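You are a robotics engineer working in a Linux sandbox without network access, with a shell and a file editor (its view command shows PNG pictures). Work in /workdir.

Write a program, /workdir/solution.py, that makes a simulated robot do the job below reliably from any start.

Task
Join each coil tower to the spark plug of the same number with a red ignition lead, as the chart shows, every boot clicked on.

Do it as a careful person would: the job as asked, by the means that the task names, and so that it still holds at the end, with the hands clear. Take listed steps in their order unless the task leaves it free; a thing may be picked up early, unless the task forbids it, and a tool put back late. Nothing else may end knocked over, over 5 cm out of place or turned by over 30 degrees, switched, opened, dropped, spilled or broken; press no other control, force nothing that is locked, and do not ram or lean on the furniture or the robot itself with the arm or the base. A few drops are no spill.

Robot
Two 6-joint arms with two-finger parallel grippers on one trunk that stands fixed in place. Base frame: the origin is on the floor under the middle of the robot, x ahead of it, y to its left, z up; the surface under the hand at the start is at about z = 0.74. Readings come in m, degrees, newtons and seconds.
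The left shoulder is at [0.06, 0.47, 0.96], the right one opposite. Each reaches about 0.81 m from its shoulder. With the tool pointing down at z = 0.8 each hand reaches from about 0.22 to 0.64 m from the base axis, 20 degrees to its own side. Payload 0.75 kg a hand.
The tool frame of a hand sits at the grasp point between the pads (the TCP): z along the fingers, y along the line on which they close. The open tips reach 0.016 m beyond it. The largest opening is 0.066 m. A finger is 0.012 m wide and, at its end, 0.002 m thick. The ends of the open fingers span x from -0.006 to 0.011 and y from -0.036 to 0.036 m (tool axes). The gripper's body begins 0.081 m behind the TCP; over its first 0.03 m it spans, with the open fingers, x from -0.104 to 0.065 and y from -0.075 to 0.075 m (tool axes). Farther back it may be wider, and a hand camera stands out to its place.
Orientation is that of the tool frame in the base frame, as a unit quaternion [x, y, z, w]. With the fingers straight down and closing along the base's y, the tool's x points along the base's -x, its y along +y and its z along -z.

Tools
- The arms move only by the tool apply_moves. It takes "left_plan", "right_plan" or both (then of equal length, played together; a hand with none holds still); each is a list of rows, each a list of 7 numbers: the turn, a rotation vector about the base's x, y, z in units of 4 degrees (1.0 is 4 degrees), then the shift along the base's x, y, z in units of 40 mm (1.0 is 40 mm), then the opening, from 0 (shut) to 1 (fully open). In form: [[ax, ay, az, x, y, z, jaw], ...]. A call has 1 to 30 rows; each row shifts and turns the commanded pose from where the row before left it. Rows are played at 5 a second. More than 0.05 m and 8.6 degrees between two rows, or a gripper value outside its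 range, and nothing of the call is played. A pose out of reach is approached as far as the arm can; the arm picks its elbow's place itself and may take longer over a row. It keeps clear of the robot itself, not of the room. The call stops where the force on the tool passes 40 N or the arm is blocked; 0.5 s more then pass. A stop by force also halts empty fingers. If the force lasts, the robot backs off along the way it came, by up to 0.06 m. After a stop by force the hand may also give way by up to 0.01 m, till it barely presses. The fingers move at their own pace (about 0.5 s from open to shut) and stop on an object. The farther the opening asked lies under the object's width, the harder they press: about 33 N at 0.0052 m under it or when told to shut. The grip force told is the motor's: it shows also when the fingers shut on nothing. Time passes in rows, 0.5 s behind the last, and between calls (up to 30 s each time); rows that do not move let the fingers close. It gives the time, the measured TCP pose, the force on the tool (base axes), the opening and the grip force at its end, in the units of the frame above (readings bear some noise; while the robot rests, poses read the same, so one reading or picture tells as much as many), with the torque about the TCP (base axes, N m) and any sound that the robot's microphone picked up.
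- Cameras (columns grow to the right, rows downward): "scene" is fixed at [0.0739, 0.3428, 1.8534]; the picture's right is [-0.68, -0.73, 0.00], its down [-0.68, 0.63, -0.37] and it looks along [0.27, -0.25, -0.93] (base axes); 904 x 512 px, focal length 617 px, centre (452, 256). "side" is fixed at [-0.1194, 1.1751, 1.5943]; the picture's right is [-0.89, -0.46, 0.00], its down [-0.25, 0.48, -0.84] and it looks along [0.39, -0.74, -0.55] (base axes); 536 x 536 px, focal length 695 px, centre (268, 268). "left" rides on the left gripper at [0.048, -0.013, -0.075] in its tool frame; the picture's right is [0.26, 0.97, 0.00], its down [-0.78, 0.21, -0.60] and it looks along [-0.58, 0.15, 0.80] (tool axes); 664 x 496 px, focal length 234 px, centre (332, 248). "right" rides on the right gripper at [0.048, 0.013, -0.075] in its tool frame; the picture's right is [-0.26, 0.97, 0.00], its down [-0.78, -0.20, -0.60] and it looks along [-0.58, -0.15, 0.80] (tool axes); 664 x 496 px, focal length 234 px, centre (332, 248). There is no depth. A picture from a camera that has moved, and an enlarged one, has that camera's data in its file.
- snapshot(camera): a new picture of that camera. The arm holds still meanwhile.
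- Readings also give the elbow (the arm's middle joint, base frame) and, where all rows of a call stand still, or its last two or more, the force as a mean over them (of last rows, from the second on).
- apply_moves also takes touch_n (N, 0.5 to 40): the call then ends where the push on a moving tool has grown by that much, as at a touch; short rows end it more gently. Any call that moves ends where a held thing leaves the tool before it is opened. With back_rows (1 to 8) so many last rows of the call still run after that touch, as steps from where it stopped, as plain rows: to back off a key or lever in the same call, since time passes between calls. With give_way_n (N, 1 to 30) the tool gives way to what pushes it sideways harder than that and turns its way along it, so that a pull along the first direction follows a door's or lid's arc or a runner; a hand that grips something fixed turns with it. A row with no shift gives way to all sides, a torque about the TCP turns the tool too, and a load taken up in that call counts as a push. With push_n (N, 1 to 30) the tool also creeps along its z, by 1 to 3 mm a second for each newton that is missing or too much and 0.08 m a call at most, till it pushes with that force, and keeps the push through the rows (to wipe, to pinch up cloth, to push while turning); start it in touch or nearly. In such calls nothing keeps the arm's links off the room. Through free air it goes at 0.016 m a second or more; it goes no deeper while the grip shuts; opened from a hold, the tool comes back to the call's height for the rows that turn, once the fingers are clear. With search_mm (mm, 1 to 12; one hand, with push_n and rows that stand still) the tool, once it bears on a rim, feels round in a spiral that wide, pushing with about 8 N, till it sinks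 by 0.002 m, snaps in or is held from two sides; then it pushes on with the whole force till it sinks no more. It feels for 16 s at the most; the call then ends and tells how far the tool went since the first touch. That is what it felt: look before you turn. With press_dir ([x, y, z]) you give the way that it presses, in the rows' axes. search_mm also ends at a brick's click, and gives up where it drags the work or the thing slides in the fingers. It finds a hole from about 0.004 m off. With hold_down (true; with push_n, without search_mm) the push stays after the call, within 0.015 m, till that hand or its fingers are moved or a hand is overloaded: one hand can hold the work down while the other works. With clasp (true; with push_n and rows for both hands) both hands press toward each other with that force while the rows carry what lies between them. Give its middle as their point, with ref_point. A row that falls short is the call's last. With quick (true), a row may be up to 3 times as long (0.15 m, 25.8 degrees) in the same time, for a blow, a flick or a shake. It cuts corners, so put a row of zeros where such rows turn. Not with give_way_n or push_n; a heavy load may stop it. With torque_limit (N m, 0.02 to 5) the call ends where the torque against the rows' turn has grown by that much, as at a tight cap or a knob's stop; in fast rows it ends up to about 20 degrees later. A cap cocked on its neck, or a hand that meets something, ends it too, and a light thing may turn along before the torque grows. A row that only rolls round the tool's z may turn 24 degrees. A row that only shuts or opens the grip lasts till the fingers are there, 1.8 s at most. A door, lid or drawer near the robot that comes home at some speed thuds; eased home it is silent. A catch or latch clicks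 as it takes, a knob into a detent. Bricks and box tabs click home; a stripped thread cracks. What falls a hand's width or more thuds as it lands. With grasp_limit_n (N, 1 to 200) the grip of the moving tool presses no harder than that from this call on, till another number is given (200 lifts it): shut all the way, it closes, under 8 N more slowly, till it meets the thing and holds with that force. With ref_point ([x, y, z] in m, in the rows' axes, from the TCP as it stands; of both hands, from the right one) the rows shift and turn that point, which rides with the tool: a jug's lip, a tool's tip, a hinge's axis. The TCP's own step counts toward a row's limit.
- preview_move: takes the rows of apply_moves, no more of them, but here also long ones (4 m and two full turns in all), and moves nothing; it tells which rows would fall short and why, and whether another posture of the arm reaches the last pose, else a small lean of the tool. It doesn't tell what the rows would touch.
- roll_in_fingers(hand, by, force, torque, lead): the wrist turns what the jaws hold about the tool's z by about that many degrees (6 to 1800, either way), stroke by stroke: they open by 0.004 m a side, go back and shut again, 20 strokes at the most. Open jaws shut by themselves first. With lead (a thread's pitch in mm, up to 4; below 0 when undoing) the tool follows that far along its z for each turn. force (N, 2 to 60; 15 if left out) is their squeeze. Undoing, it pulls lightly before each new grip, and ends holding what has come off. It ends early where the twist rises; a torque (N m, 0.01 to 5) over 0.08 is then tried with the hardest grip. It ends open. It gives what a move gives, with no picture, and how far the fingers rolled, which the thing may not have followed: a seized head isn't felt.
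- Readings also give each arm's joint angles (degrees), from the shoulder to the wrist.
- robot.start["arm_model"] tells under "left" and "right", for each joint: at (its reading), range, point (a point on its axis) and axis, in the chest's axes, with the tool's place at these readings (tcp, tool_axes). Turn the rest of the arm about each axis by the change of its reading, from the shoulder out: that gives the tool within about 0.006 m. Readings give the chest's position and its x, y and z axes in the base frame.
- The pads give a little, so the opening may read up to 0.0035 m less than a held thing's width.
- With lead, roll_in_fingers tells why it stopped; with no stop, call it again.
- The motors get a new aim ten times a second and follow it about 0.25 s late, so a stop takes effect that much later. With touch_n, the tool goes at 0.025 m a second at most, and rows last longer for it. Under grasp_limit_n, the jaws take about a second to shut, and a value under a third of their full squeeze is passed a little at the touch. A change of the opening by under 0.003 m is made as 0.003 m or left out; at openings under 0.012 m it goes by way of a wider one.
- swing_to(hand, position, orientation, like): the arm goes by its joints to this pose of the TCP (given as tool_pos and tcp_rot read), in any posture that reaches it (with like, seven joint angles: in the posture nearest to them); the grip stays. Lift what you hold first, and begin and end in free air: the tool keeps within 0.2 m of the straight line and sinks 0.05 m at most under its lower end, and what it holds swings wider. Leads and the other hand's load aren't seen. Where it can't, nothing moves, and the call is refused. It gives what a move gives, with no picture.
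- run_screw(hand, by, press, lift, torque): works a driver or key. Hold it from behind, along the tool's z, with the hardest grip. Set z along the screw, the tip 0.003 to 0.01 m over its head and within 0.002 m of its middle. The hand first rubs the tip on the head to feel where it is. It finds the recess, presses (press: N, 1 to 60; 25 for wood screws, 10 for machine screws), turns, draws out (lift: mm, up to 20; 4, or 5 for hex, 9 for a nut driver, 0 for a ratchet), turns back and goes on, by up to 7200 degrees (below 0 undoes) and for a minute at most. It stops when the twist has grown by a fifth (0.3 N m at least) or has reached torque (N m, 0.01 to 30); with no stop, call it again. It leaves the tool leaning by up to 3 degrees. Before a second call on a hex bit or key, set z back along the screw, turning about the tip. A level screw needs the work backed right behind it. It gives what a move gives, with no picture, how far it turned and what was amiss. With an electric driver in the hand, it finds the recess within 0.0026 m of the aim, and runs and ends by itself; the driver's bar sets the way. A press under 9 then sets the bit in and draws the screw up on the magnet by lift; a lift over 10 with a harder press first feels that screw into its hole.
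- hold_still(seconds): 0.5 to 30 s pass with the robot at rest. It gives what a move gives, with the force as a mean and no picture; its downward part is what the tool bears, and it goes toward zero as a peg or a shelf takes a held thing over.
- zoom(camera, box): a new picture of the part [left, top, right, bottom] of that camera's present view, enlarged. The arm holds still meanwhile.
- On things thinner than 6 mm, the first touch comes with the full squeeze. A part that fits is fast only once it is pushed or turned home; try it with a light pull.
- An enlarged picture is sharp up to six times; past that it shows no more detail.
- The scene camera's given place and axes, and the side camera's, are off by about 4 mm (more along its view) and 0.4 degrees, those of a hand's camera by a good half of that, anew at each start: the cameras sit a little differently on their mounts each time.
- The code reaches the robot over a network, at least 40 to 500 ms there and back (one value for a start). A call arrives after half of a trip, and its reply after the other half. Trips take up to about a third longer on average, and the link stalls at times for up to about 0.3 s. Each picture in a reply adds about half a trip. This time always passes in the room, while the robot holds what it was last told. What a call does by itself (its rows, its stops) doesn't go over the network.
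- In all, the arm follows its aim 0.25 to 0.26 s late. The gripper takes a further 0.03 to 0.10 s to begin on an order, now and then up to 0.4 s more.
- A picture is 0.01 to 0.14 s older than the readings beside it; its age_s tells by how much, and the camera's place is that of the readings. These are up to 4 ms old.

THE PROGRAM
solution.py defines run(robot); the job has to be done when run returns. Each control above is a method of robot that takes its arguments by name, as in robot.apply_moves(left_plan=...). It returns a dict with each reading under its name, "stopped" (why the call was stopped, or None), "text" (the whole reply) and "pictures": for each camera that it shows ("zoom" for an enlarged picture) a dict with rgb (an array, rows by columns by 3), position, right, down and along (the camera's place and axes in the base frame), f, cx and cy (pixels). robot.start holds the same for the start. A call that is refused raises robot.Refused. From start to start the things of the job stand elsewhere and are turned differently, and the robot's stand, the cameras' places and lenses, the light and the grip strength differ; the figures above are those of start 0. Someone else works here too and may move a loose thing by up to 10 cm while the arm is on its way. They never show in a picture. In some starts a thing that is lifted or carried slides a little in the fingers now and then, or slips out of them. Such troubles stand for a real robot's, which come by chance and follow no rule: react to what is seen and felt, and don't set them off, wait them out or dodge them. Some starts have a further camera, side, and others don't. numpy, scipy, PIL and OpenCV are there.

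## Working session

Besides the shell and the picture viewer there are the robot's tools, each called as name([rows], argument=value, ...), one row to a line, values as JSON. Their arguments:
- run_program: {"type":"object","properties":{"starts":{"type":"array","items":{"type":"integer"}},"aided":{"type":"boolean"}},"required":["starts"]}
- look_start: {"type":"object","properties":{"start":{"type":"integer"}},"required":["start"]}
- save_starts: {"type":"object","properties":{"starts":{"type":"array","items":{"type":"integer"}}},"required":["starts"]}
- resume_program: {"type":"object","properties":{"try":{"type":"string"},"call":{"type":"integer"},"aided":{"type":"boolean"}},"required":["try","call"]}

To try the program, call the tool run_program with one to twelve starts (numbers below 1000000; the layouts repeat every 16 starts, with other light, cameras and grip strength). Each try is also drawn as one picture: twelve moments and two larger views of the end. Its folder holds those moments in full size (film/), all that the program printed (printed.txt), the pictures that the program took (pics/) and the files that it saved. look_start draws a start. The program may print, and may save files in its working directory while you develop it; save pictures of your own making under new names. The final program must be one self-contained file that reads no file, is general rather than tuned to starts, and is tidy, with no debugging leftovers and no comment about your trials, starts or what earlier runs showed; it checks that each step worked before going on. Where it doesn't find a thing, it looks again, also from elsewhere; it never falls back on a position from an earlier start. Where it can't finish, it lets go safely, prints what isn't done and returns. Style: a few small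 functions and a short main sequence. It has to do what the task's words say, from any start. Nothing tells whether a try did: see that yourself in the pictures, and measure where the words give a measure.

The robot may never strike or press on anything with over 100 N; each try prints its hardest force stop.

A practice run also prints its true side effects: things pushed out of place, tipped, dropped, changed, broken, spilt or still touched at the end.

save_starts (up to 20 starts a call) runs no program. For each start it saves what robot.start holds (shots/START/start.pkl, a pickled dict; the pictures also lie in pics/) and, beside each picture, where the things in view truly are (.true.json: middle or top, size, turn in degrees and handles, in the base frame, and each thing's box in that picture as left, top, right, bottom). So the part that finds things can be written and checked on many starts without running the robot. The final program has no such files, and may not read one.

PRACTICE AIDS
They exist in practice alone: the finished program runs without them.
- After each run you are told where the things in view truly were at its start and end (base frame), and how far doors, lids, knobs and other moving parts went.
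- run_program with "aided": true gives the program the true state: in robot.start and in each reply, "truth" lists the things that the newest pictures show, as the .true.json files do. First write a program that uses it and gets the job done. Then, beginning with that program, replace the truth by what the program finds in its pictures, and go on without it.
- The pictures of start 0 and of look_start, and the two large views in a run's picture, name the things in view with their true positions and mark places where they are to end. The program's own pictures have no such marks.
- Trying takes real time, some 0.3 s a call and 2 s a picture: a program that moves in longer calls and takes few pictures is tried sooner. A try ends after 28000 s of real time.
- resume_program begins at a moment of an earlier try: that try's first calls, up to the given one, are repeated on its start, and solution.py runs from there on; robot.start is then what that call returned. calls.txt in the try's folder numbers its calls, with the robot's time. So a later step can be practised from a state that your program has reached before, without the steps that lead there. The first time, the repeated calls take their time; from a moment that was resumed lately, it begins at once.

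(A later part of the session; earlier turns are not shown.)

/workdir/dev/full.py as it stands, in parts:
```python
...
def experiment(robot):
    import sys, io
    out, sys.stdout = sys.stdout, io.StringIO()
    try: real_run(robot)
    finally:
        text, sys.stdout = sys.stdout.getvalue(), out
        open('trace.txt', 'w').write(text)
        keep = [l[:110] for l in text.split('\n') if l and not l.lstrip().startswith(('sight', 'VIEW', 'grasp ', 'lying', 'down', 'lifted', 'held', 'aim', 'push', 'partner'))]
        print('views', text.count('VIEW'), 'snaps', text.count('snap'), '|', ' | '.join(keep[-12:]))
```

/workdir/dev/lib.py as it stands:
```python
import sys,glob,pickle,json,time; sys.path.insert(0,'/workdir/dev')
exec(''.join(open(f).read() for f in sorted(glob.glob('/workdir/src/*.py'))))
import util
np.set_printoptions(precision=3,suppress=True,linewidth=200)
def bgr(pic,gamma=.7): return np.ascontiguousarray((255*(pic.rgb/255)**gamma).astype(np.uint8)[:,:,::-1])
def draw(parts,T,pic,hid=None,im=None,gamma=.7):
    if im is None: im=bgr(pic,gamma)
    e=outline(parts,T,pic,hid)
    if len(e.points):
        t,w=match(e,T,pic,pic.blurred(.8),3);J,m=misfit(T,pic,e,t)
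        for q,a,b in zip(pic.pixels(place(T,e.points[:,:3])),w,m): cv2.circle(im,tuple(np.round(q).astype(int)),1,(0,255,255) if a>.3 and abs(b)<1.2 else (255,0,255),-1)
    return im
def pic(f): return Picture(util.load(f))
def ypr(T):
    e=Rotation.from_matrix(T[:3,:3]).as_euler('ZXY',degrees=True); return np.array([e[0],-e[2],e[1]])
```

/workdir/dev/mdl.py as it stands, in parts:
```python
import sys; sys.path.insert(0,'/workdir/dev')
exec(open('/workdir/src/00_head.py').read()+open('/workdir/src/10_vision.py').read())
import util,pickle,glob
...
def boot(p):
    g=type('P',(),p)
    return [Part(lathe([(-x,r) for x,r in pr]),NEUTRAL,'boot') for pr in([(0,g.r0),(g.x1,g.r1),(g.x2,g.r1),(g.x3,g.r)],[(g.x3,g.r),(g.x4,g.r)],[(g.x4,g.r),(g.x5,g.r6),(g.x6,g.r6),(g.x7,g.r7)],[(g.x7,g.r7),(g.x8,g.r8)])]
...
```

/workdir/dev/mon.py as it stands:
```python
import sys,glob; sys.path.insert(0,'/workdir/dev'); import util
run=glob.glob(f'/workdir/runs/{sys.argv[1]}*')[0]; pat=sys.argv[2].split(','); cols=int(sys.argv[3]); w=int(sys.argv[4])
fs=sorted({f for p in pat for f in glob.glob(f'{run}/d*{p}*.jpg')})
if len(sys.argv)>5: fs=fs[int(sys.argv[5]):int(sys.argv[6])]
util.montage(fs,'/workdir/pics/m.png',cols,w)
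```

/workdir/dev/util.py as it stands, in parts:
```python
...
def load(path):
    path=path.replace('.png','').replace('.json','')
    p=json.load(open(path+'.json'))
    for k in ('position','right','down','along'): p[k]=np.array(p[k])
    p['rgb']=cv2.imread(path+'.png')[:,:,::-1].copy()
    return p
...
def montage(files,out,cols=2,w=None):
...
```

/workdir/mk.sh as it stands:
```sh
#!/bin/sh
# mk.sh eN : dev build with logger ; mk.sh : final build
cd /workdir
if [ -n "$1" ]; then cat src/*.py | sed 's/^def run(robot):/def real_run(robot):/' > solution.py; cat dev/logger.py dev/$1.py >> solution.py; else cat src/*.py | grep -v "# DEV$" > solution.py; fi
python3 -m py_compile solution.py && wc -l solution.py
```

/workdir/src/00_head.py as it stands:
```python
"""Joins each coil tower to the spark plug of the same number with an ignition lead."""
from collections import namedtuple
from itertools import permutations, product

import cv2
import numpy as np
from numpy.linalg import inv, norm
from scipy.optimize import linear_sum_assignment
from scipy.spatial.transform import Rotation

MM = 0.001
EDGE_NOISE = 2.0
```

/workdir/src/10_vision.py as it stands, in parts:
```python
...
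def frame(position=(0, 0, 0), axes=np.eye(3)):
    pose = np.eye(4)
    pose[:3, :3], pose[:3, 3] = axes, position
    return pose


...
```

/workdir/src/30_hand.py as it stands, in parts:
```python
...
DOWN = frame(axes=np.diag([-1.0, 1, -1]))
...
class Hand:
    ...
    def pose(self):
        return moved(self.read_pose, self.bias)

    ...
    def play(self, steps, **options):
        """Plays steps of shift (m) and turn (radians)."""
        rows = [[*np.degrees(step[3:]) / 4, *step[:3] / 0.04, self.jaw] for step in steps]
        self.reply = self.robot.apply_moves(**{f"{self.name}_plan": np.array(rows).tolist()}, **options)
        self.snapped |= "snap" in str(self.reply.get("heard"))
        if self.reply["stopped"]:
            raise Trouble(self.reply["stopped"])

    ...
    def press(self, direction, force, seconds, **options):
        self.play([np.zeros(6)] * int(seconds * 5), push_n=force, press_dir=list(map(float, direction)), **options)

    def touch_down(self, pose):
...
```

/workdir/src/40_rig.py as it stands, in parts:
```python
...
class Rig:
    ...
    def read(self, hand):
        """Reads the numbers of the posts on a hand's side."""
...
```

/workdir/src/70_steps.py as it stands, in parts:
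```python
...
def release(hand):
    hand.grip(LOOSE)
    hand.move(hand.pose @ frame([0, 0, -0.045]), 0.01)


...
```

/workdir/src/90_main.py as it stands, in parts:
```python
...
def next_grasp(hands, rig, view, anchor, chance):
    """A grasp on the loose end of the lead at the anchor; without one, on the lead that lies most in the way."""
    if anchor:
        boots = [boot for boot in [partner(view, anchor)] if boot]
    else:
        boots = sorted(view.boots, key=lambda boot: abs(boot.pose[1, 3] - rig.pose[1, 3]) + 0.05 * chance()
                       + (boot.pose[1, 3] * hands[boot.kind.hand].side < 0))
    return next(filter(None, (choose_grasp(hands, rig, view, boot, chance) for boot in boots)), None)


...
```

View /workdir/pics/m.png

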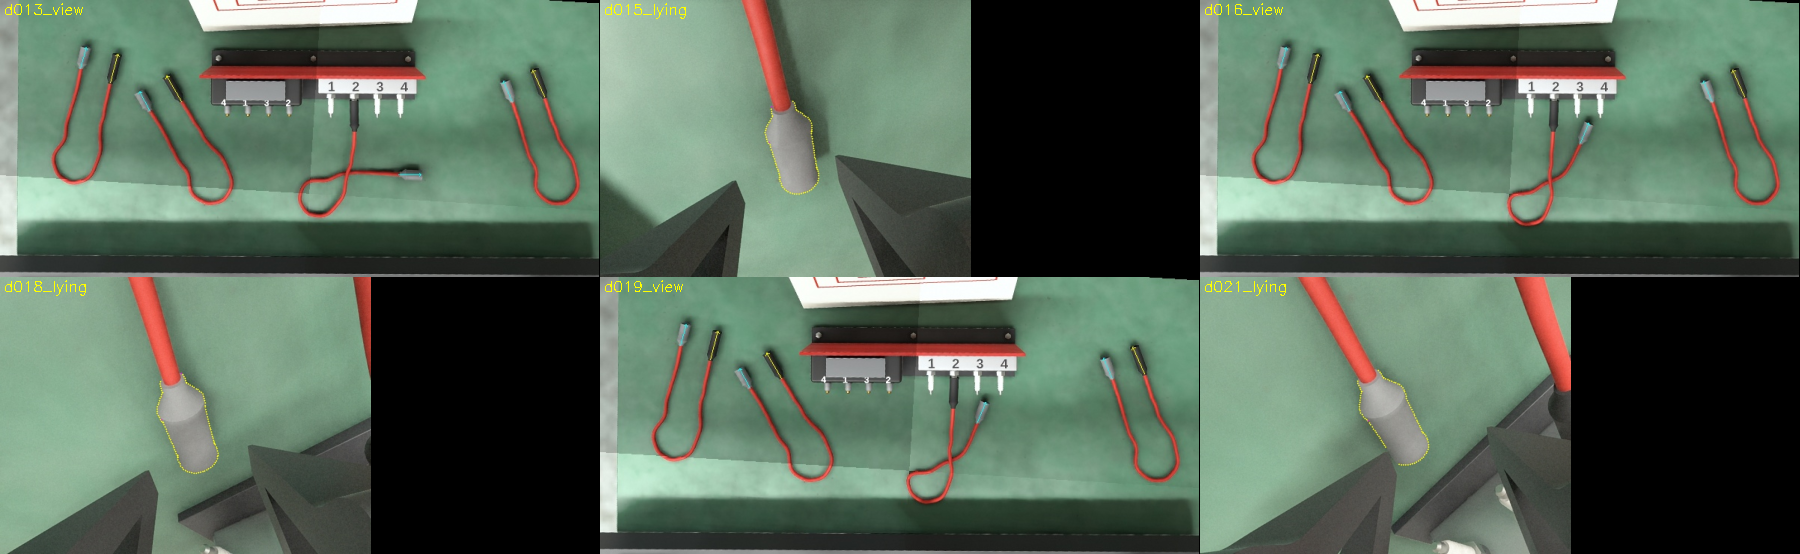

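View /workdir/runs/015_start21/film.png

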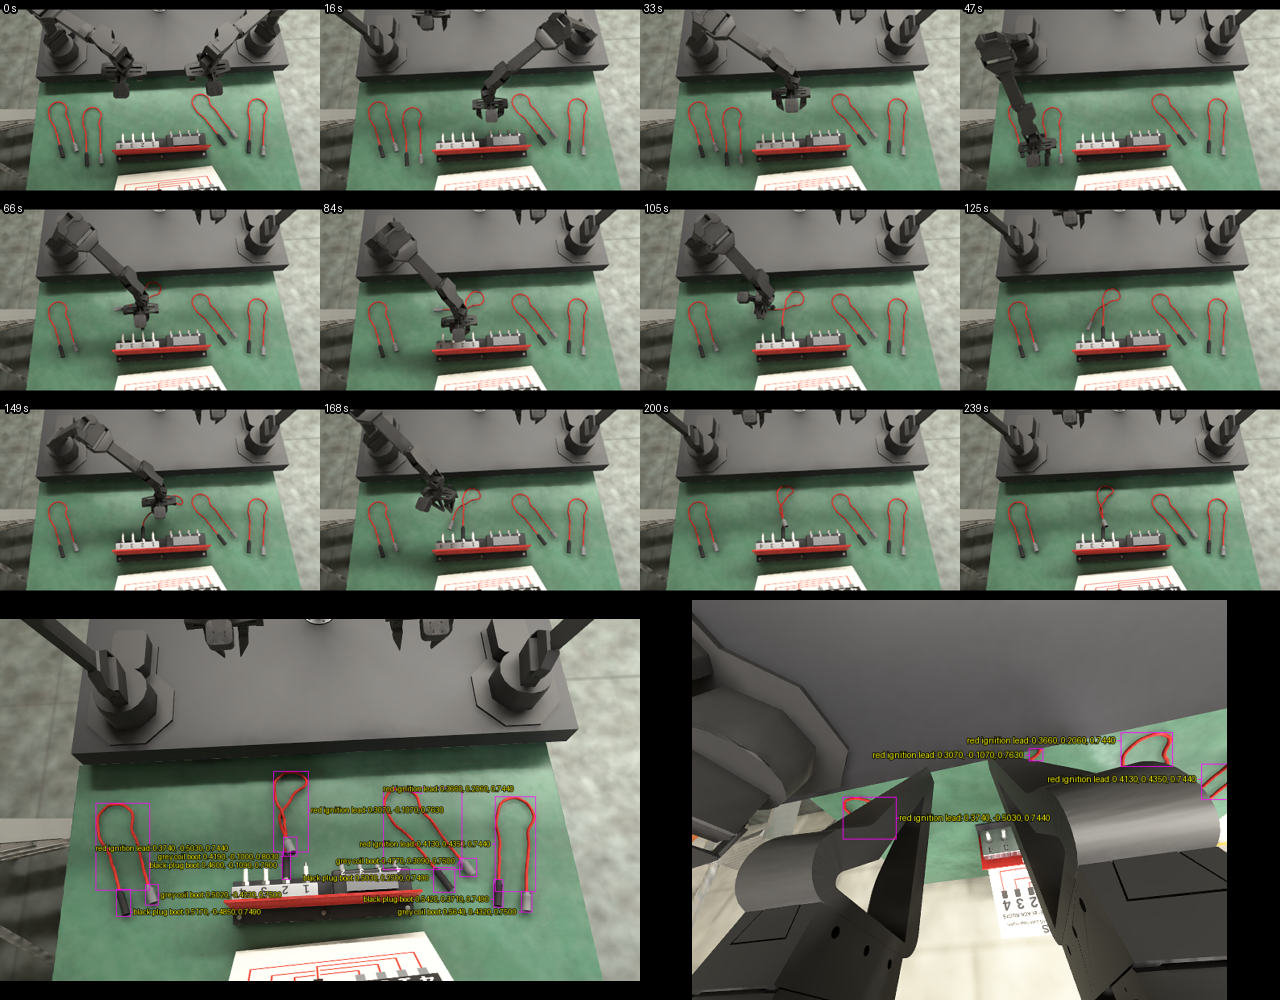

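```bash
cd /workdir && cat > dev/calls.py <<'EOF'
exec(open('/workdir/dev/lib.py').read())
run=glob.glob(f'/workdir/runs/{sys.argv[1]}*')[0]; log,st=pickle.load(open(run+'/log.pkl','rb'))
for i in range(int(sys.argv[2]),min(len(log),int(sys.argv[3]))+1):
    n,kw,r=log[i-1]
    if n!='apply_moves': print(i,n); continue
    h='left' if 'left_plan' in kw else 'right'; T=frame(r[h+'_tool_pos'],Rotation.from_quat(r[h+'_tcp_rot']).as_matrix())
    print(i,h[0],r['time_s'],len(kw[h+'_plan']),T[:3,3],ypr(T@DOWN).round(),'w',r[h+'_gripper_width'],'F',r[h+'_force'],kw.get('push_n',''),r['stopped'] or '',r.get('heard') or '')
EOF
python3 dev/calls.py 015 68 124; ls runs/015_start21/film
```

```text
68 r 105.0 8 [ 0.336 -0.229  0.763] [-88.  24.   1.] w 0.0359 F [-0.6, -1.2, 2.4] 2  
69 r 106.0 1 [ 0.336 -0.229  0.762] [-88.  24.   1.] w 0.0186 F [0.1, -0.4, 2.4]   
70 r 107.5 4 [ 0.333 -0.233  0.826] [-89.  25.   0.] w 0.0186 F [-0.8, 0.1, -3.2]   
71 r 112.4 21 [ 0.383 -0.037  0.839] [ 4. 21. -3.] w 0.0186 F [-1.7, -6.6, 0.9]   
72 r 114.3 6 [ 0.379 -0.03   0.785] [ 5. 23. -3.] w 0.0186 F [0.5, -1.6, 2.0]   
73 r 115.7 4 [ 0.378 -0.031  0.768] [ 5. 23. -3.] w 0.0186 F [1.5, -0.2, 3.5]   
74 r 118.0 8 [ 0.378 -0.031  0.767] [ 5. 23. -3.] w 0.0186 F [1.4, -1.4, 3.5] 2  
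75 r 119.1 1 [ 0.373 -0.029  0.765] [ 6. 23. -3.] w 0.032 F [1.5, -1.5, 2.4]   
76 r 120.8 5 [ 0.357 -0.033  0.793] [ 5. 23. -4.] w 0.032 F [4.3, 6.0, -3.6]   
77 r 122.8 7 [ 0.354 -0.03   0.916] [ 5. 22. -5.] w 0.0317 F [0.6, -0.2, -2.6]   thud
78 r 125.4 9 [ 0.061 -0.194  1.019] [ 5. 13. -2.] w 0.0317 F [-0.4, 4.3, 0.7]   
79 zoom
80 zoom
81 zoom
82 zoom
83 r 133.2 9 [ 0.4   -0.175  0.916] [-18.  23.  -3.] w 0.0357 F [-3.7, -2.8, -0.3]   
84 r 135.1 6 [ 0.411 -0.166  0.803] [-18.  25.  -2.] w 0.0357 F [1.4, 0.5, 1.2]   
85 zoom
86 r 137.0 3 [ 0.414 -0.173  0.781] [-18.  24.  -3.] w 0.0357 F [-3.4, -2.8, 1.2]   
87 r 138.2 3 [ 0.42  -0.175  0.769] [-18.  24.  -3.] w 0.0357 F [-2.5, -3.3, 2.5]   
88 r 140.5 8 [ 0.42  -0.175  0.759] [-18.  24.  -3.] w 0.0359 F [-3.8, -2.9, 4.1] 2  
89 r 141.6 1 [ 0.421 -0.176  0.76 ] [-18.  24.  -3.] w 0.0191 F [-3.2, -3.6, 3.3]   
90 r 143.1 4 [ 0.42  -0.176  0.821] [-18.  24.  -4.] w 0.0191 F [-0.4, -0.9, -3.2]   
91 r 144.8 4 [ 0.368 -0.179  0.829] [-19.  24.  -3.] w 0.0191 F [3.9, 2.4, -3.0]   
92 r 147.0 8 [ 0.378 -0.035  0.837] [ 5. 23. -3.] w 0.0189 F [-1.9, -6.3, 1.4]   
93 r 148.9 6 [ 0.379 -0.03   0.785] [ 5. 23. -3.] w 0.0189 F [0.8, -0.8, 1.7]   
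94 r 150.4 4 [ 0.376 -0.032  0.768] [ 5. 23. -4.] w 0.0189 F [1.3, -1.9, 1.5]   
95 r 152.7 8 [ 0.376 -0.032  0.763] [ 5. 23. -4.] w 0.0189 F [0.6, -2.0, 2.4] 2  
96 r 153.8 1 [ 0.373 -0.031  0.761] [ 5. 23. -4.] w 0.032 F [-0.9, -2.9, 1.9]   
97 r 155.4 5 [ 0.357 -0.032  0.791] [ 5. 23. -5.] w 0.032 F [3.3, 6.0, -3.6]   
98 r 157.5 7 [ 0.355 -0.029  0.917] [ 5. 22. -5.] w 0.0317 F [0.3, 1.3, -2.9]   thud
99 r 160.0 9 [ 0.062 -0.196  1.016] [ 5. 13. -2.] w 0.0317 F [0.0, 3.5, 1.6]   
100 zoom
101 zoom
102 zoom
103 zoom
104 r 167.8 9 [ 0.395 -0.166  0.919] [-17.  23.  19.] w 0.0359 F [-3.1, -3.5, -0.6]   
105 r 169.9 7 [ 0.405 -0.161  0.803] [-17.  25.  20.] w 0.0359 F [0.6, 0.3, 1.6]   
106 zoom
107 r 171.8 3 [ 0.411 -0.168  0.781] [-14.  24.  19.] w 0.0359 F [-1.2, -0.9, 2.5]   
108 r 173.1 3 [ 0.413 -0.171  0.765] [-14.  24.  19.] w 0.0359 F [-1.7, -1.4, 3.2]   
109 r 175.4 8 [ 0.414 -0.171  0.764] [-14.  24.  19.] w 0.0357 F [-3.6, -2.3, 2.9] 2  
110 r 176.7 1 [ 0.415 -0.173  0.764] [-14.  25.  19.] w 0.0196 F [-3.0, -1.7, 2.7]   
111 r 178.3 4 [ 0.411 -0.174  0.824] [-15.  24.  18.] w 0.0196 F [-0.6, 0.5, -4.2]   
112 r 179.8 4 [ 0.37  -0.173  0.83 ] [-15.  24.  18.] w 0.0196 F [3.9, 2.7, -3.4]   
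113 r 182.2 9 [ 0.409 -0.009  0.834] [ 5. 23. -3.] w 0.0196 F [-3.4, -8.0, 0.4]   
114 r 184.1 6 [ 0.407 -0.002  0.784] [ 5. 23. -4.] w 0.0196 F [-1.3, -6.7, 1.9]   
115 r 185.6 4 [ 0.408 -0.     0.769] [ 5. 23. -3.] w 0.0196 F [1.0, -2.4, 2.7]   
116 r 187.8 8 [0.408 0.    0.768] [ 5. 24. -3.] w 0.0191 F [2.4, 0.3, 4.2] 2  
117 r 188.9 1 [0.402 0.004 0.766] [ 5. 23. -3.] w 0.0322 F [-2.5, -4.5, 2.2]   
118 r 190.6 5 [0.385 0.002 0.794] [ 5. 23. -4.] w 0.0322 F [3.0, 7.9, -2.6]   
119 r 192.7 7 [0.384 0.004 0.914] [ 5. 22. -4.] w 0.0322 F [0.1, 1.8, -2.3]   
120 r 195.4 10 [ 0.06  -0.194  1.023] [ 5. 13. -2.] w 0.0322 F [-0.6, 4.5, 1.3]   
121 zoom
122 zoom
123 zoom
124 zoom
00_0s.png
01_16s.png
02_33s.png
03_47s.png
04_66s.png
05_84s.png
06_105s.png
07_125s.png
08_149s.png
09_168s.png
10_200s.png
11_239s.png
```

```bash
cd /workdir && ls runs | head -20; ls runs/011*/pics | tail -4; python3 - <<'EOF'
import sys,glob; sys.path.insert(0,'/workdir/dev'); import util,cv2
fs=[sorted(glob.glob(r+'/film/*.png'))[-1] for r in sorted(glob.glob('/workdir/runs/00[789]*')+glob.glob('/workdir/runs/01[01]*'))]
fs=fs[-3:]+['/workdir/runs/015_start21/film/'+n for n in ('06_105s.png','08_149s.png','10_200s.png')]
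print(fs, cv2.imread(fs[0]).shape)
util.montage(fs,'/workdir/pics/m.png',3,640)
EOF
```

```text
002_start0
003_start0
004_start0
005_start0
006_start0
007_start0
008_start2
009_start0
010_start0
011_start0
012_start16
012_start17
012_start18
012_start19
013_start20
013_start21
013_start22
013_start25
013_start26
014_start21
076_zoom.json
076_zoom.png
087_zoom.json
087_zoom.png
['/workdir/runs/009_start0/film/11_104s.png', '/workdir/runs/010_start0/film/11_51s.png', '/workdir/runs/011_start0/film/11_96s.png', '/workdir/runs/015_start21/film/06_105s.png', '/workdir/runs/015_start21/film/08_149s.png', '/workdir/runs/015_start21/film/10_200s.png'] (400, 640, 3)
```

View /workdir/pics/m.png

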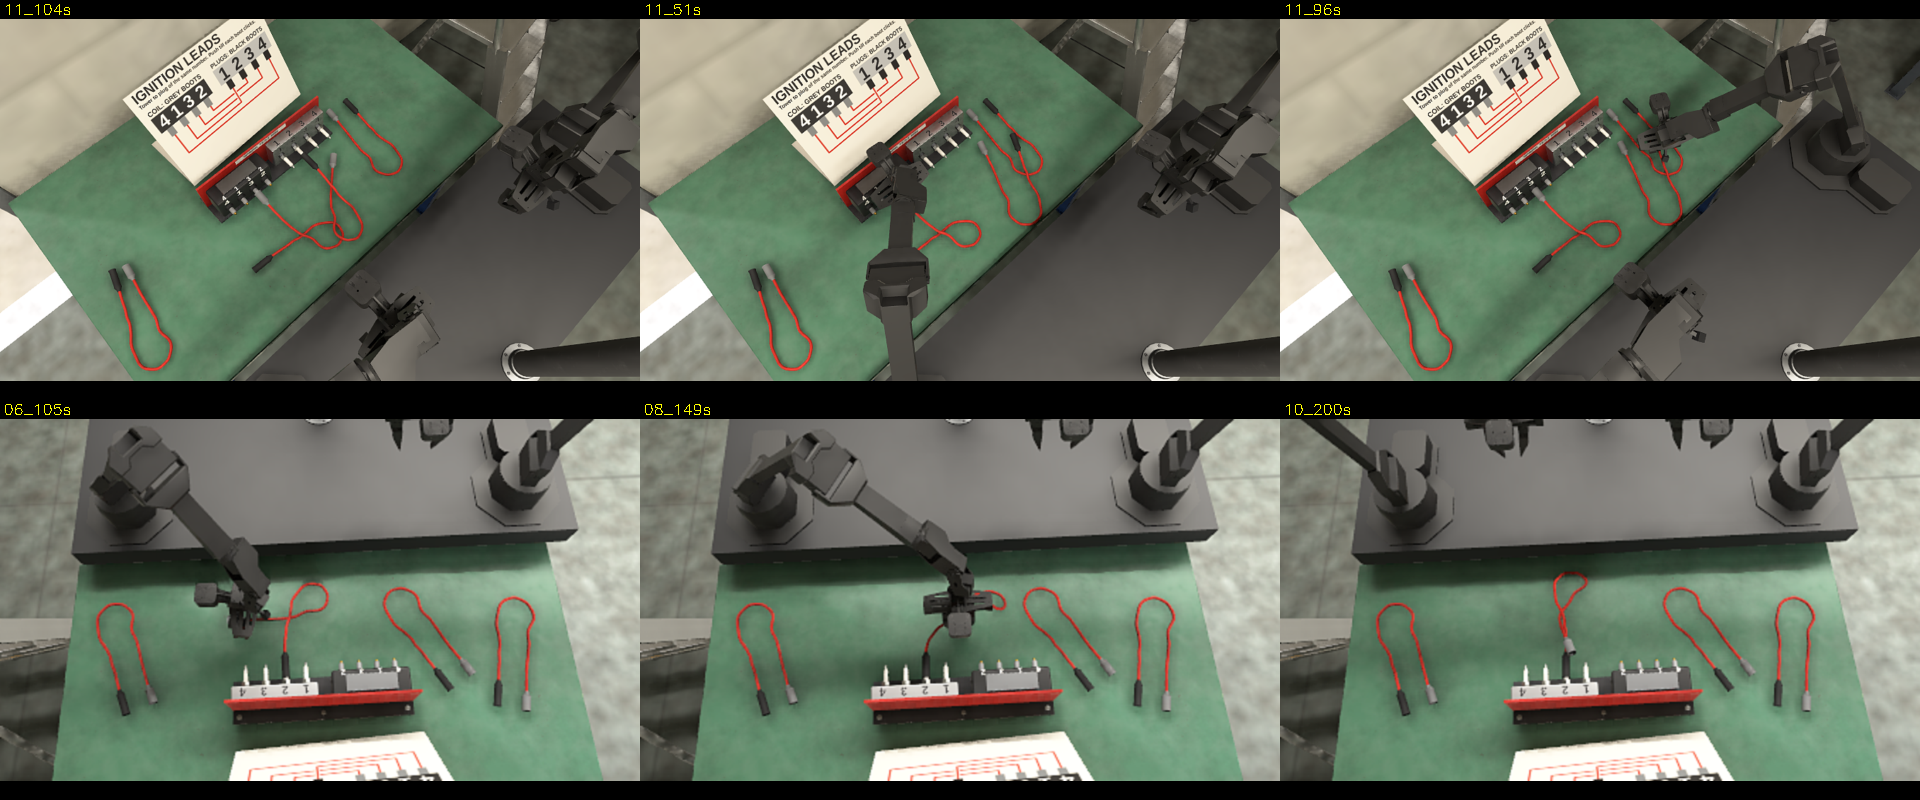

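```bash
cd /workdir
python3 - <<'EOF'
s=open('/workdir/src/90_main.py').read()
s=s.replace('''        boots = sorted(view.boots, key=lambda boot: abs(boot.pose[1, 3] - rig.pose[1, 3]) + 0.05 * chance()
                       + (boot.pose[1, 3] * hands[boot.kind.hand].side < 0))
''','''        boots = sorted(view.boots, key=lambda boot: abs(boot.pose[1, 3] + 0.04 * hands[boot.kind.hand].side) + 0.05 * chance())
''')
open('/workdir/src/90_main.py','w').write(s)
import json,glob,numpy as np
for i in range(16):
    th=json.load(open(f'/workdir/shots/{i}/pics/000_scene.true.json'))['things']
    print(i,' '.join(f"{t['name'][0]}{t['centre'][0]:.2f},{t['centre'][1]:+.2f}" if 'boot' in t['name'] else '|' for t in th if 'boot' in t['name'] or 'lead' in t['name']))
EOF
./mk.sh full
```

```text
0 | g0.58,+0.53 b0.59,+0.57 | g0.62,+0.37 b0.58,+0.32 | g0.47,-0.12 b0.42,-0.20 | g0.57,-0.17 b0.56,-0.24
1 | g0.51,+0.36 b0.48,+0.30 | g0.44,+0.10 b0.40,+0.05 | g0.45,-0.25 b0.40,-0.30 | g0.53,-0.41 b0.55,-0.47
2 | g0.49,+0.53 b0.49,+0.46 | g0.43,+0.25 b0.42,+0.19 | g0.43,-0.13 b0.41,-0.19 | g0.59,-0.23 b0.58,-0.30
3 | g0.56,+0.38 b0.54,+0.32 | g0.45,+0.21 b0.45,+0.15 | g0.40,-0.14 b0.44,-0.20 | g0.66,-0.40 b0.63,-0.46
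4 | g0.61,+0.45 b0.60,+0.39 | g0.52,+0.37 b0.53,+0.30 | g0.61,-0.22 b0.56,-0.26 | g0.46,-0.36 b0.44,-0.42
5 | g0.56,+0.43 b0.54,+0.37 | g0.48,+0.31 b0.50,+0.25 | g0.56,-0.30 b0.56,-0.37 | g0.50,-0.42 b0.52,-0.48
6 | g0.46,+0.38 b0.47,+0.33 | g0.46,+0.20 b0.42,+0.15 | g0.48,-0.26 b0.47,-0.33 | g0.48,-0.43 b0.49,-0.49
7 | g0.46,+0.37 b0.45,+0.31 | g0.57,+0.31 b0.53,+0.26 | g0.42,-0.24 b0.38,-0.29 | g0.54,-0.29 b0.55,-0.36
8 | g0.50,+0.37 b0.50,+0.31 | g0.45,+0.14 b0.46,+0.08 | g0.48,-0.27 b0.46,-0.33 | g0.59,-0.42 b0.59,-0.49
9 | g0.61,+0.39 b0.64,+0.33 | g0.51,+0.26 b0.52,+0.20 | g0.41,-0.23 b0.44,-0.29 | g0.57,-0.36 b0.57,-0.43
10 | g0.57,+0.40 b0.57,+0.34 | g0.42,+0.20 b0.44,+0.14 | g0.49,-0.17 b0.45,-0.24 | g0.60,-0.29 b0.56,-0.34
11 | g0.58,+0.43 b0.56,+0.37 | g0.47,+0.26 b0.43,+0.20 | g0.42,-0.25 b0.43,-0.27 | g0.56,-0.28 b0.56,-0.34
12 | g0.59,+0.47 b0.59,+0.41 | g0.54,+0.33 b0.52,+0.27 | g0.47,-0.23 b0.44,-0.29 | g0.56,-0.32 b0.56,-0.38
13 | g0.61,+0.42 b0.62,+0.36 | g0.54,+0.29 b0.53,+0.25 | g0.42,-0.26 b0.45,-0.32 | g0.54,-0.38 b0.51,-0.43
14 | g0.65,+0.45 b0.64,+0.39 | g0.49,+0.23 b0.48,+0.16 | g0.46,-0.19 b0.47,-0.24 | g0.47,-0.30 b0.43,-0.38
15 | g0.45,+0.41 b0.47,+0.38 | g0.46,+0.16 b0.41,+0.12 | g0.49,-0.14 b0.48,-0.20 | g0.45,-0.36 b0.48,-0.42
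1070 solution.py
```

run_program(starts=[21], aided=true)

```text
start 21: the program ran to its end; ended at 276 s after 171 calls; force stops 3, the hardest at 45 N; side effects: none; picture: runs/016_start21/film.png
truly, at the start (base frame, m): red ignition lead middle [0.413, 0.435, 0.744]; grey coil boot middle [0.564, 0.432, 0.75], turned -103.0 degrees; black plug boot middle [0.542, 0.371, 0.749], turned -103.0 degrees; red ignition lead middle [0.366, 0.206, 0.744]; grey coil boot middle [0.477, 0.309, 0.75], turned -59.0 degrees; black plug boot middle [0.503, 0.25, 0.749], turned -59.0 degrees; red ignition lead middle [0.416, -0.349, 0.744]; grey coil boot middle [0.56, -0.304, 0.75], turned -84.0 degrees; black plug boot middle [0.559, -0.368, 0.749], turned -84.0 degrees; red ignition lead middle [0.374, -0.503, 0.744]; grey coil boot middle [0.502, -0.423, 0.75], turned -69.0 degrees; black plug boot middle [0.517, -0.485, 0.749], turned -69.0 degrees
truly, at the end (base frame, m): red ignition lead middle [0.413, 0.435, 0.744]; grey coil boot middle [0.564, 0.432, 0.75], turned -103.0 degrees; black plug boot middle [0.542, 0.371, 0.749], turned -103.0 degrees; red ignition lead middle [0.316, -0.051, 0.765]; grey coil boot middle [0.455, 0.016, 0.789], turned -93.0 degrees; black plug boot middle [0.46, -0.11, 0.79], turned -90.0 degrees; red ignition lead middle [0.416, -0.349, 0.744]; grey coil boot middle [0.56, -0.304, 0.75], turned -84.0 degrees; black plug boot middle [0.559, -0.368, 0.749], turned -84.0 degrees; red ignition lead middle [0.374, -0.503, 0.744]; grey coil boot middle [0.502, -0.423, 0.75], turned -69.0 degrees; black plug boot middle [0.517, -0.485, 0.749], turned -69.0 degrees
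views 10 snaps 1 | STOP 106 stopped in row 5 (left hand): the force on the tool passed its limit at 40 N (the readings are from a | left hand: stopped in row 5 (left hand): the force on the tool passed its limit at 40 N (the readings are from | STOP 107 stopped in row 5 (left hand): the held thing left the tool; the commanded pose is now the measured on | left hand: stopped in row 5 (left hand): the held thing left the tool; the commanded pose is now the measured  | the boot is not where it was seen | the boot is not where it was seen | the boot is not where it was seen | the boot is not where it was seen | the boot is not where it was seen | the boot is not where it was seen | the boot is not where it was seen | Not done: no boot on tower 4, tower 1, tower 3, tower 2, plug 1, plug 3, plug 4
```

```bash
cd /workdir && tail -n +9 runs/016_start21/trace.txt | cut -c1-260 | head -70; python3 dev/mon.py 016 lying,view,held,aim 3 600 0 15;  python3 dev/calls.py 016 94 112
```

```text
VIEW 9 call 29 t None t1.00 t1.00 t1.00 p1.00 t1.00 p0.99 p0.93 p0.90
grasp left plug cost 1.21 seats False back 0 [0.532 0.265] [ 30.  14. -10.] stretch 0.44
lying 10 0.87 0.87 [ 0.3  1.8 -1.2] [ 0.4  0.2 -0. ]
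down 35 [ 1.5 -2.8  3.6] [-0.  -0.1 -0. ] z 0.7599 w 0.0361 [-4.8  1.7  6.4]
lifted 37  z 0.8217 w 0.0115 [-0.7  0.1 -3.3]

VIEW 11 call 50 t None t1.00 t1.00 t1.00 t1.00 p1.00 p0.99 p0.93 p0.90
grasp right plug cost 0.08 seats True back 0 [0.409 0.019] [-15.  30.   0.] stretch 0.569
lying 12 0.85 0.81 [ 1.5 -1.2  2.4] [-2.1  0.3 -0. ]
down 56 [1.2 0.1 0.7] [-0.2  0.1 -0.2] z 0.7605 w 0.0363 [-3.7 -7.4  5.3]
lifted 58  z 0.8147 w 0.0115 [ 0.   1.5 -3.6]
held 13 0.83 0.87 [-1.3 -0.2 -1.1] [ 0.1 -0.6  0. ]
aim 14 plug 2 0.77 [0.1 1.6 1.8] [-0. -0. -0.]
  push 64 -0.012 [-12.1  -1.3  -1. ] [ 0.  -0.4 -0.5] [-1.5 -3.   1.4] 0.014 
  push 65 -0.006 [-6.6  0.9  1.7] [0.  0.2 0. ] [-3.2 -3.2  2.2] 0.0168 
  push 66 0 [ 0.7 -0.3  0.6] [-0.1  0.1  0.1] [-3.7 -4.2  1. ] 0.0168 
  push 67 0.005 [ 4.6  0.9 -0.5] [0.1 0.1 0.2] [-3.5 -4.   1.3] 0.0168 
  push 68 6 [ 8.8  1.4 -1.8] [ 0.2 -0.3 -0.2] [-5.7 -1.8  3.4] 0.0168 
  push 69 10 [13.6  1.  -2.3] [ 0.8 -0.6 -0.1] [-5.9 -2.6 -1.3] 0.0168 
  push 70 14 [21.3  1.  -2.4] [ 0.9 -1.2 -0.6] [-12.2  -2.    5.4] 0.0168 
  push 71 18 [22.9  1.1 -2.9] [ 1.6 -1.9 -0.8] [-18.2  -4.1   4.6] 0.0168 
  push 72 22 [28.   1.3 -3.1] [ 2.2 -2.6 -0.8] [-23.8  -8.3   3.1] 0.0168 
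  push 73 26 [30.9  1.9 -3.5] [ 3.1 -3.2 -0.9] [-31.3 -12.4   5.4] 0.017 snap
  push 74 1 [30.7  0.9 -2.1] [ 2.6 -2.2  0.1] [-7.7  4.3 -2.7] 0.0168 

VIEW 15 call 82 t None t1.00 t1.00 t1.00 t1.00 p0.99 p0.93 p0.90
partner 16 [ 3.7 80.4 67.4 95.1] totals [  0.   94.6  81.7 109.3] len 0.474
grasp left tower cost 0.0 seats True back 0 [0.333 0.148] [67.5 22.   0. ] stretch 0.474
lying 17 0.77 0.77 [-0.2 -1.6  1.8] [-3.1 -1.6  0. ]
down 88 [ 1.1 -0.2  3.4] [-0.3 -0.5 -0.6] z 0.764 w 0.0357 [ 0.2 -0.9  2.1]
lifted 90  z 0.8205 w 0.0186 [ 0.5 -1.3 -3.5]
held 18 0.82 0.83 [ 0.9  0.4 -3.4] [ 1.3  0.4 -0. ]
aim 19 tower 2 0.7 [-0.1  0.4  0. ] [ 0.  0. -0.]
  push 96 -0.012 [-11.5  -0.7  -0.4] [-0.5 -0.2  0.4] [-4.4  6.   0.5] 0.0186 
  push 97 -0.006 [-6.2 -0.5  1.2] [-0.1  0.2 -0.1] [-4.1  5.1  1.3] 0.0186 
  push 98 0 [-0.1  0.2  0.1] [ 0.1  0.4 -0.2] [-4.8  6.5  1. ] 0.0186 
  push 99 0.005 [ 4.7  0.5 -0.4] [ 0.  -0.1 -0.1] [-5.5  7.4  0.3] 0.0186 
  push 100 6 [ 7.  -0.5 -0.8] [-0.3 -0.9  0.5] [-3.4  0.3  5.4] 0.0186 
  push 101 10 [13.3 -0.1 -0.5] [-1.2 -1.6  0.4] [-13.   10.9   0.6] 0.0186 
  push 102 14 [15.2 -0.2 -0.7] [-1.8 -2.6  0.8] [-20.6  14.8   4. ] 0.0186 
  push 103 18 [16.3 -0.5 -0.6] [-2.8 -3.1  0.7] [-17.1   7.6   1.6] 0.0186 
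STOP 104 stopped in row 8 (left hand): the force on the tool passed its limit at 40 N (the readings are from after the stop); the commanded pose is now the measured one
stopped in row 8 (left hand): the force on the tool passed its limit at 40 N (the readings are from after the stop); the commanded pose is now the measured one
STOP 105 stopped in row 4 (left hand): the force on the tool passed its limit at 45 N (the readings are from after the stop); the commanded pose is now the measured one
left hand: stopped in row 4 (left hand): the force on the tool passed its limit at 45 N (the readings are from after the stop); the commanded pose is now the measured one
STOP 106 stopped in row 5 (left hand): the force on the tool passed its limit at 40 N (the readings are from after the stop); the commanded pose is now the measured one
left hand: stopped in row 5 (left hand): the force on the tool passed its limit at 40 N (the readings are from after the stop); the commanded pose is now the measured one
STOP 107 stopped in row 5 (left hand): the held thing left the tool; the commanded pose is now the measured one
left hand: stopped in row 5 (left hand): the held thing left the tool; the commanded pose is now the measured one

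VIEW 20 call 111 t None t1.00 t1.00 t1.00 p0.99 p0.93 p0.90 t0.52 p0.41 t0.35
partner 21 [67.5 79.5 86.6 13.4] totals [72.2 84.1 91.3  0. ] len 0.45
grasp left tower cost 0.02 seats True back 0 [0.456 0.021] [-0. 22.  0.] stretch 0.541
lying 22 0.6 0.23 [33.7  9.  -8. ] [ 2.3 -0.3 -0. ]
the boot is not where it was seen

VIEW 23 call 121 t None t1.00 t1.00 t1.00 p0.99 p0.93 p0.90 t0.58
partner 24 [60.1 75.8 79.   6. ] totals [72.1 88.  91.1  0. ] len 0.45
grasp left tower cost -0.03 seats True back 0 [0.456 0.021] [-0. 22.  0.] stretch 0.541
lying 25 0.63 0.24 [33.3  9.8 -7.3] [ 1.8 -0.2 -0. ]
the boot is not where it was seen

VIEW 26 call 130 t None t1.00 t1.00 t1.00 p0.99 p0.93 p0.90 t0.58
partner 27 [60.1 75.8 79.1  6. ] totals [72.1 87.6 91.1  0. ] len 0.45
grasp left tower cost -0.2 seats True back 0 [0.456 0.021] [-0. 30.  0.] stretch 0.527
lying 28 0.57 0.21 [ 18.7  10.7 -12.2] [ 5.1 -1.5 -0.1]
the boot is not where it was seen

VIEW 29 call 139 t None t1.00 t1.00 t1.00 p0.99 p0.93 p0.90 t0.58
94 l 149.0 6 [0.406 0.009 0.796] [-7. 22.  4.] w 0.0186 F [-3.6, 7.3, 1.7]   
95 zoom
96 l 151.2 6 [0.428 0.016 0.801] [-7. 22.  4.] w 0.0186 F [-4.4, 6.0, 0.5]   
97 l 152.3 2 [0.433 0.016 0.803] [-6. 22.  3.] w 0.0186 F [-4.1, 5.1, 1.3]   
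98 l 153.4 2 [0.439 0.017 0.802] [-6. 22.  3.] w 0.0186 F [-4.8, 6.5, 1.0]   
99 l 154.4 2 [0.444 0.017 0.801] [-6. 22.  3.] w 0.0186 F [-5.5, 7.4, 0.3]   
100 l 156.7 8 [0.446 0.016 0.801] [-7. 21.  4.] w 0.0186 F [-3.4, 0.3, 5.4] 6  
101 l 159.0 8 [0.453 0.017 0.802] [-7. 20.  4.] w 0.0186 F [-13.0, 10.9, 0.6] 10  
102 l 161.3 8 [0.455 0.017 0.802] [-8. 19.  4.] w 0.0186 F [-20.6, 14.8, 4.0] 14  
103 l 163.5 8 [0.456 0.017 0.802] [-9. 19.  4.] w 0.0186 F [-17.1, 7.6, 1.6] 18  
104 l 166.1 8 [0.46  0.017 0.802] [-10.  17.   4.] w 0.0189 F [1.6, -3.7, 3.9] 22 stopped in row 8 (left hand): the force on the tool passed its limit at 40 N (the readings are from after the stop); the commanded pose is now the measured one snap
105 l 167.4 7 [0.451 0.018 0.805] [-8. 20.  2.] w 0.0189 F [-0.3, 1.8, -0.9]  stopped in row 4 (left hand): the force on the tool passed its limit at 45 N (the readings are from after the stop); the commanded pose is now the measured one 
106 l 168.9 7 [0.442 0.018 0.807] [-7. 22.  1.] w 0.0182 F [-10.7, 10.9, 3.6]  stopped in row 5 (left hand): the force on the tool passed its limit at 40 N (the readings are from after the stop); the commanded pose is now the measured one 
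107 l 171.1 6 [0.387 0.022 0.799] [-8. 22.  1.] w 0.0 F [0.1, -1.0, -0.4]  stopped in row 5 (left hand): the held thing left the tool; the commanded pose is now the measured one 
108 zoom
109 zoom
110 zoom
111 zoom
112 l 179.4 7 [0.388 0.022 0.907] [-7. 21.  3.] w 0.0361 F [-0.3, -0.8, -2.0]   
```

View /workdir/pics/m.png

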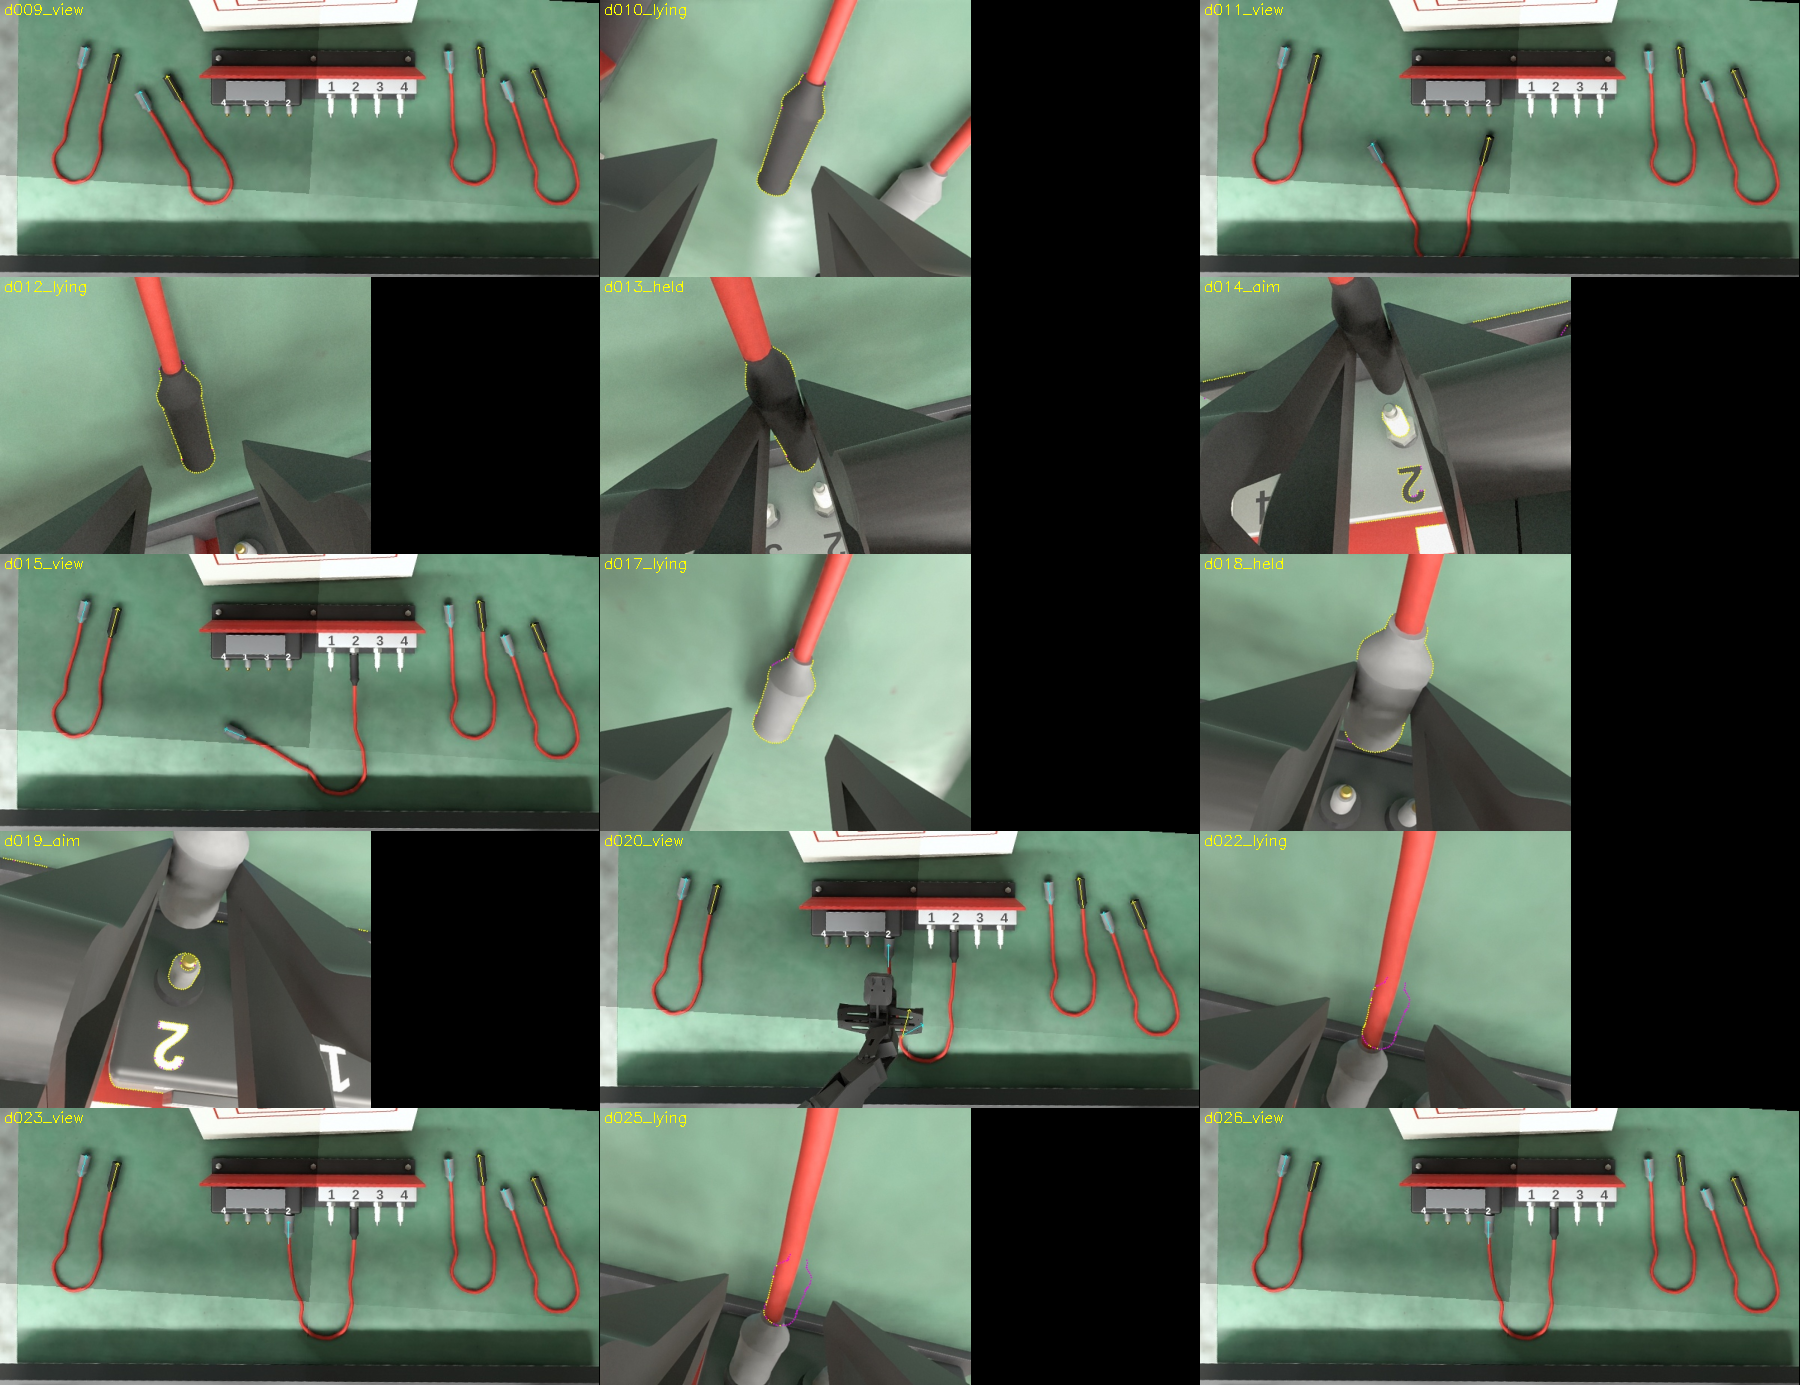

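```bash
cd /workdir && python3 - <<'EOF'
s=open('/workdir/src/30_hand.py').read()
s=s.replace('''        self.play([np.zeros(6)] * int(seconds * 5), push_n=force, press_dir=list(map(float, direction)), **options)
''','''        """Pushes with a force; a stop only ends the push early."""
        with suppress(Trouble):
            self.play([np.zeros(6)] * int(seconds * 5), push_n=force, press_dir=list(map(float, direction)), **options)
''')
open('/workdir/src/30_hand.py','w').write(s)
s=open('/workdir/src/00_head.py').read()
s=s.replace("from itertools","from contextlib import suppress\nfrom itertools")
open('/workdir/src/00_head.py','w').write(s)
s=open('/workdir/dev/full.py').read()
s=s.replace("l[:110]","l[:60]").replace("text.count('snap')","text.count(' snap')")
open('/workdir/dev/full.py','w').write(s)
EOF
./mk.sh full
```

```text
1073 solution.py
```

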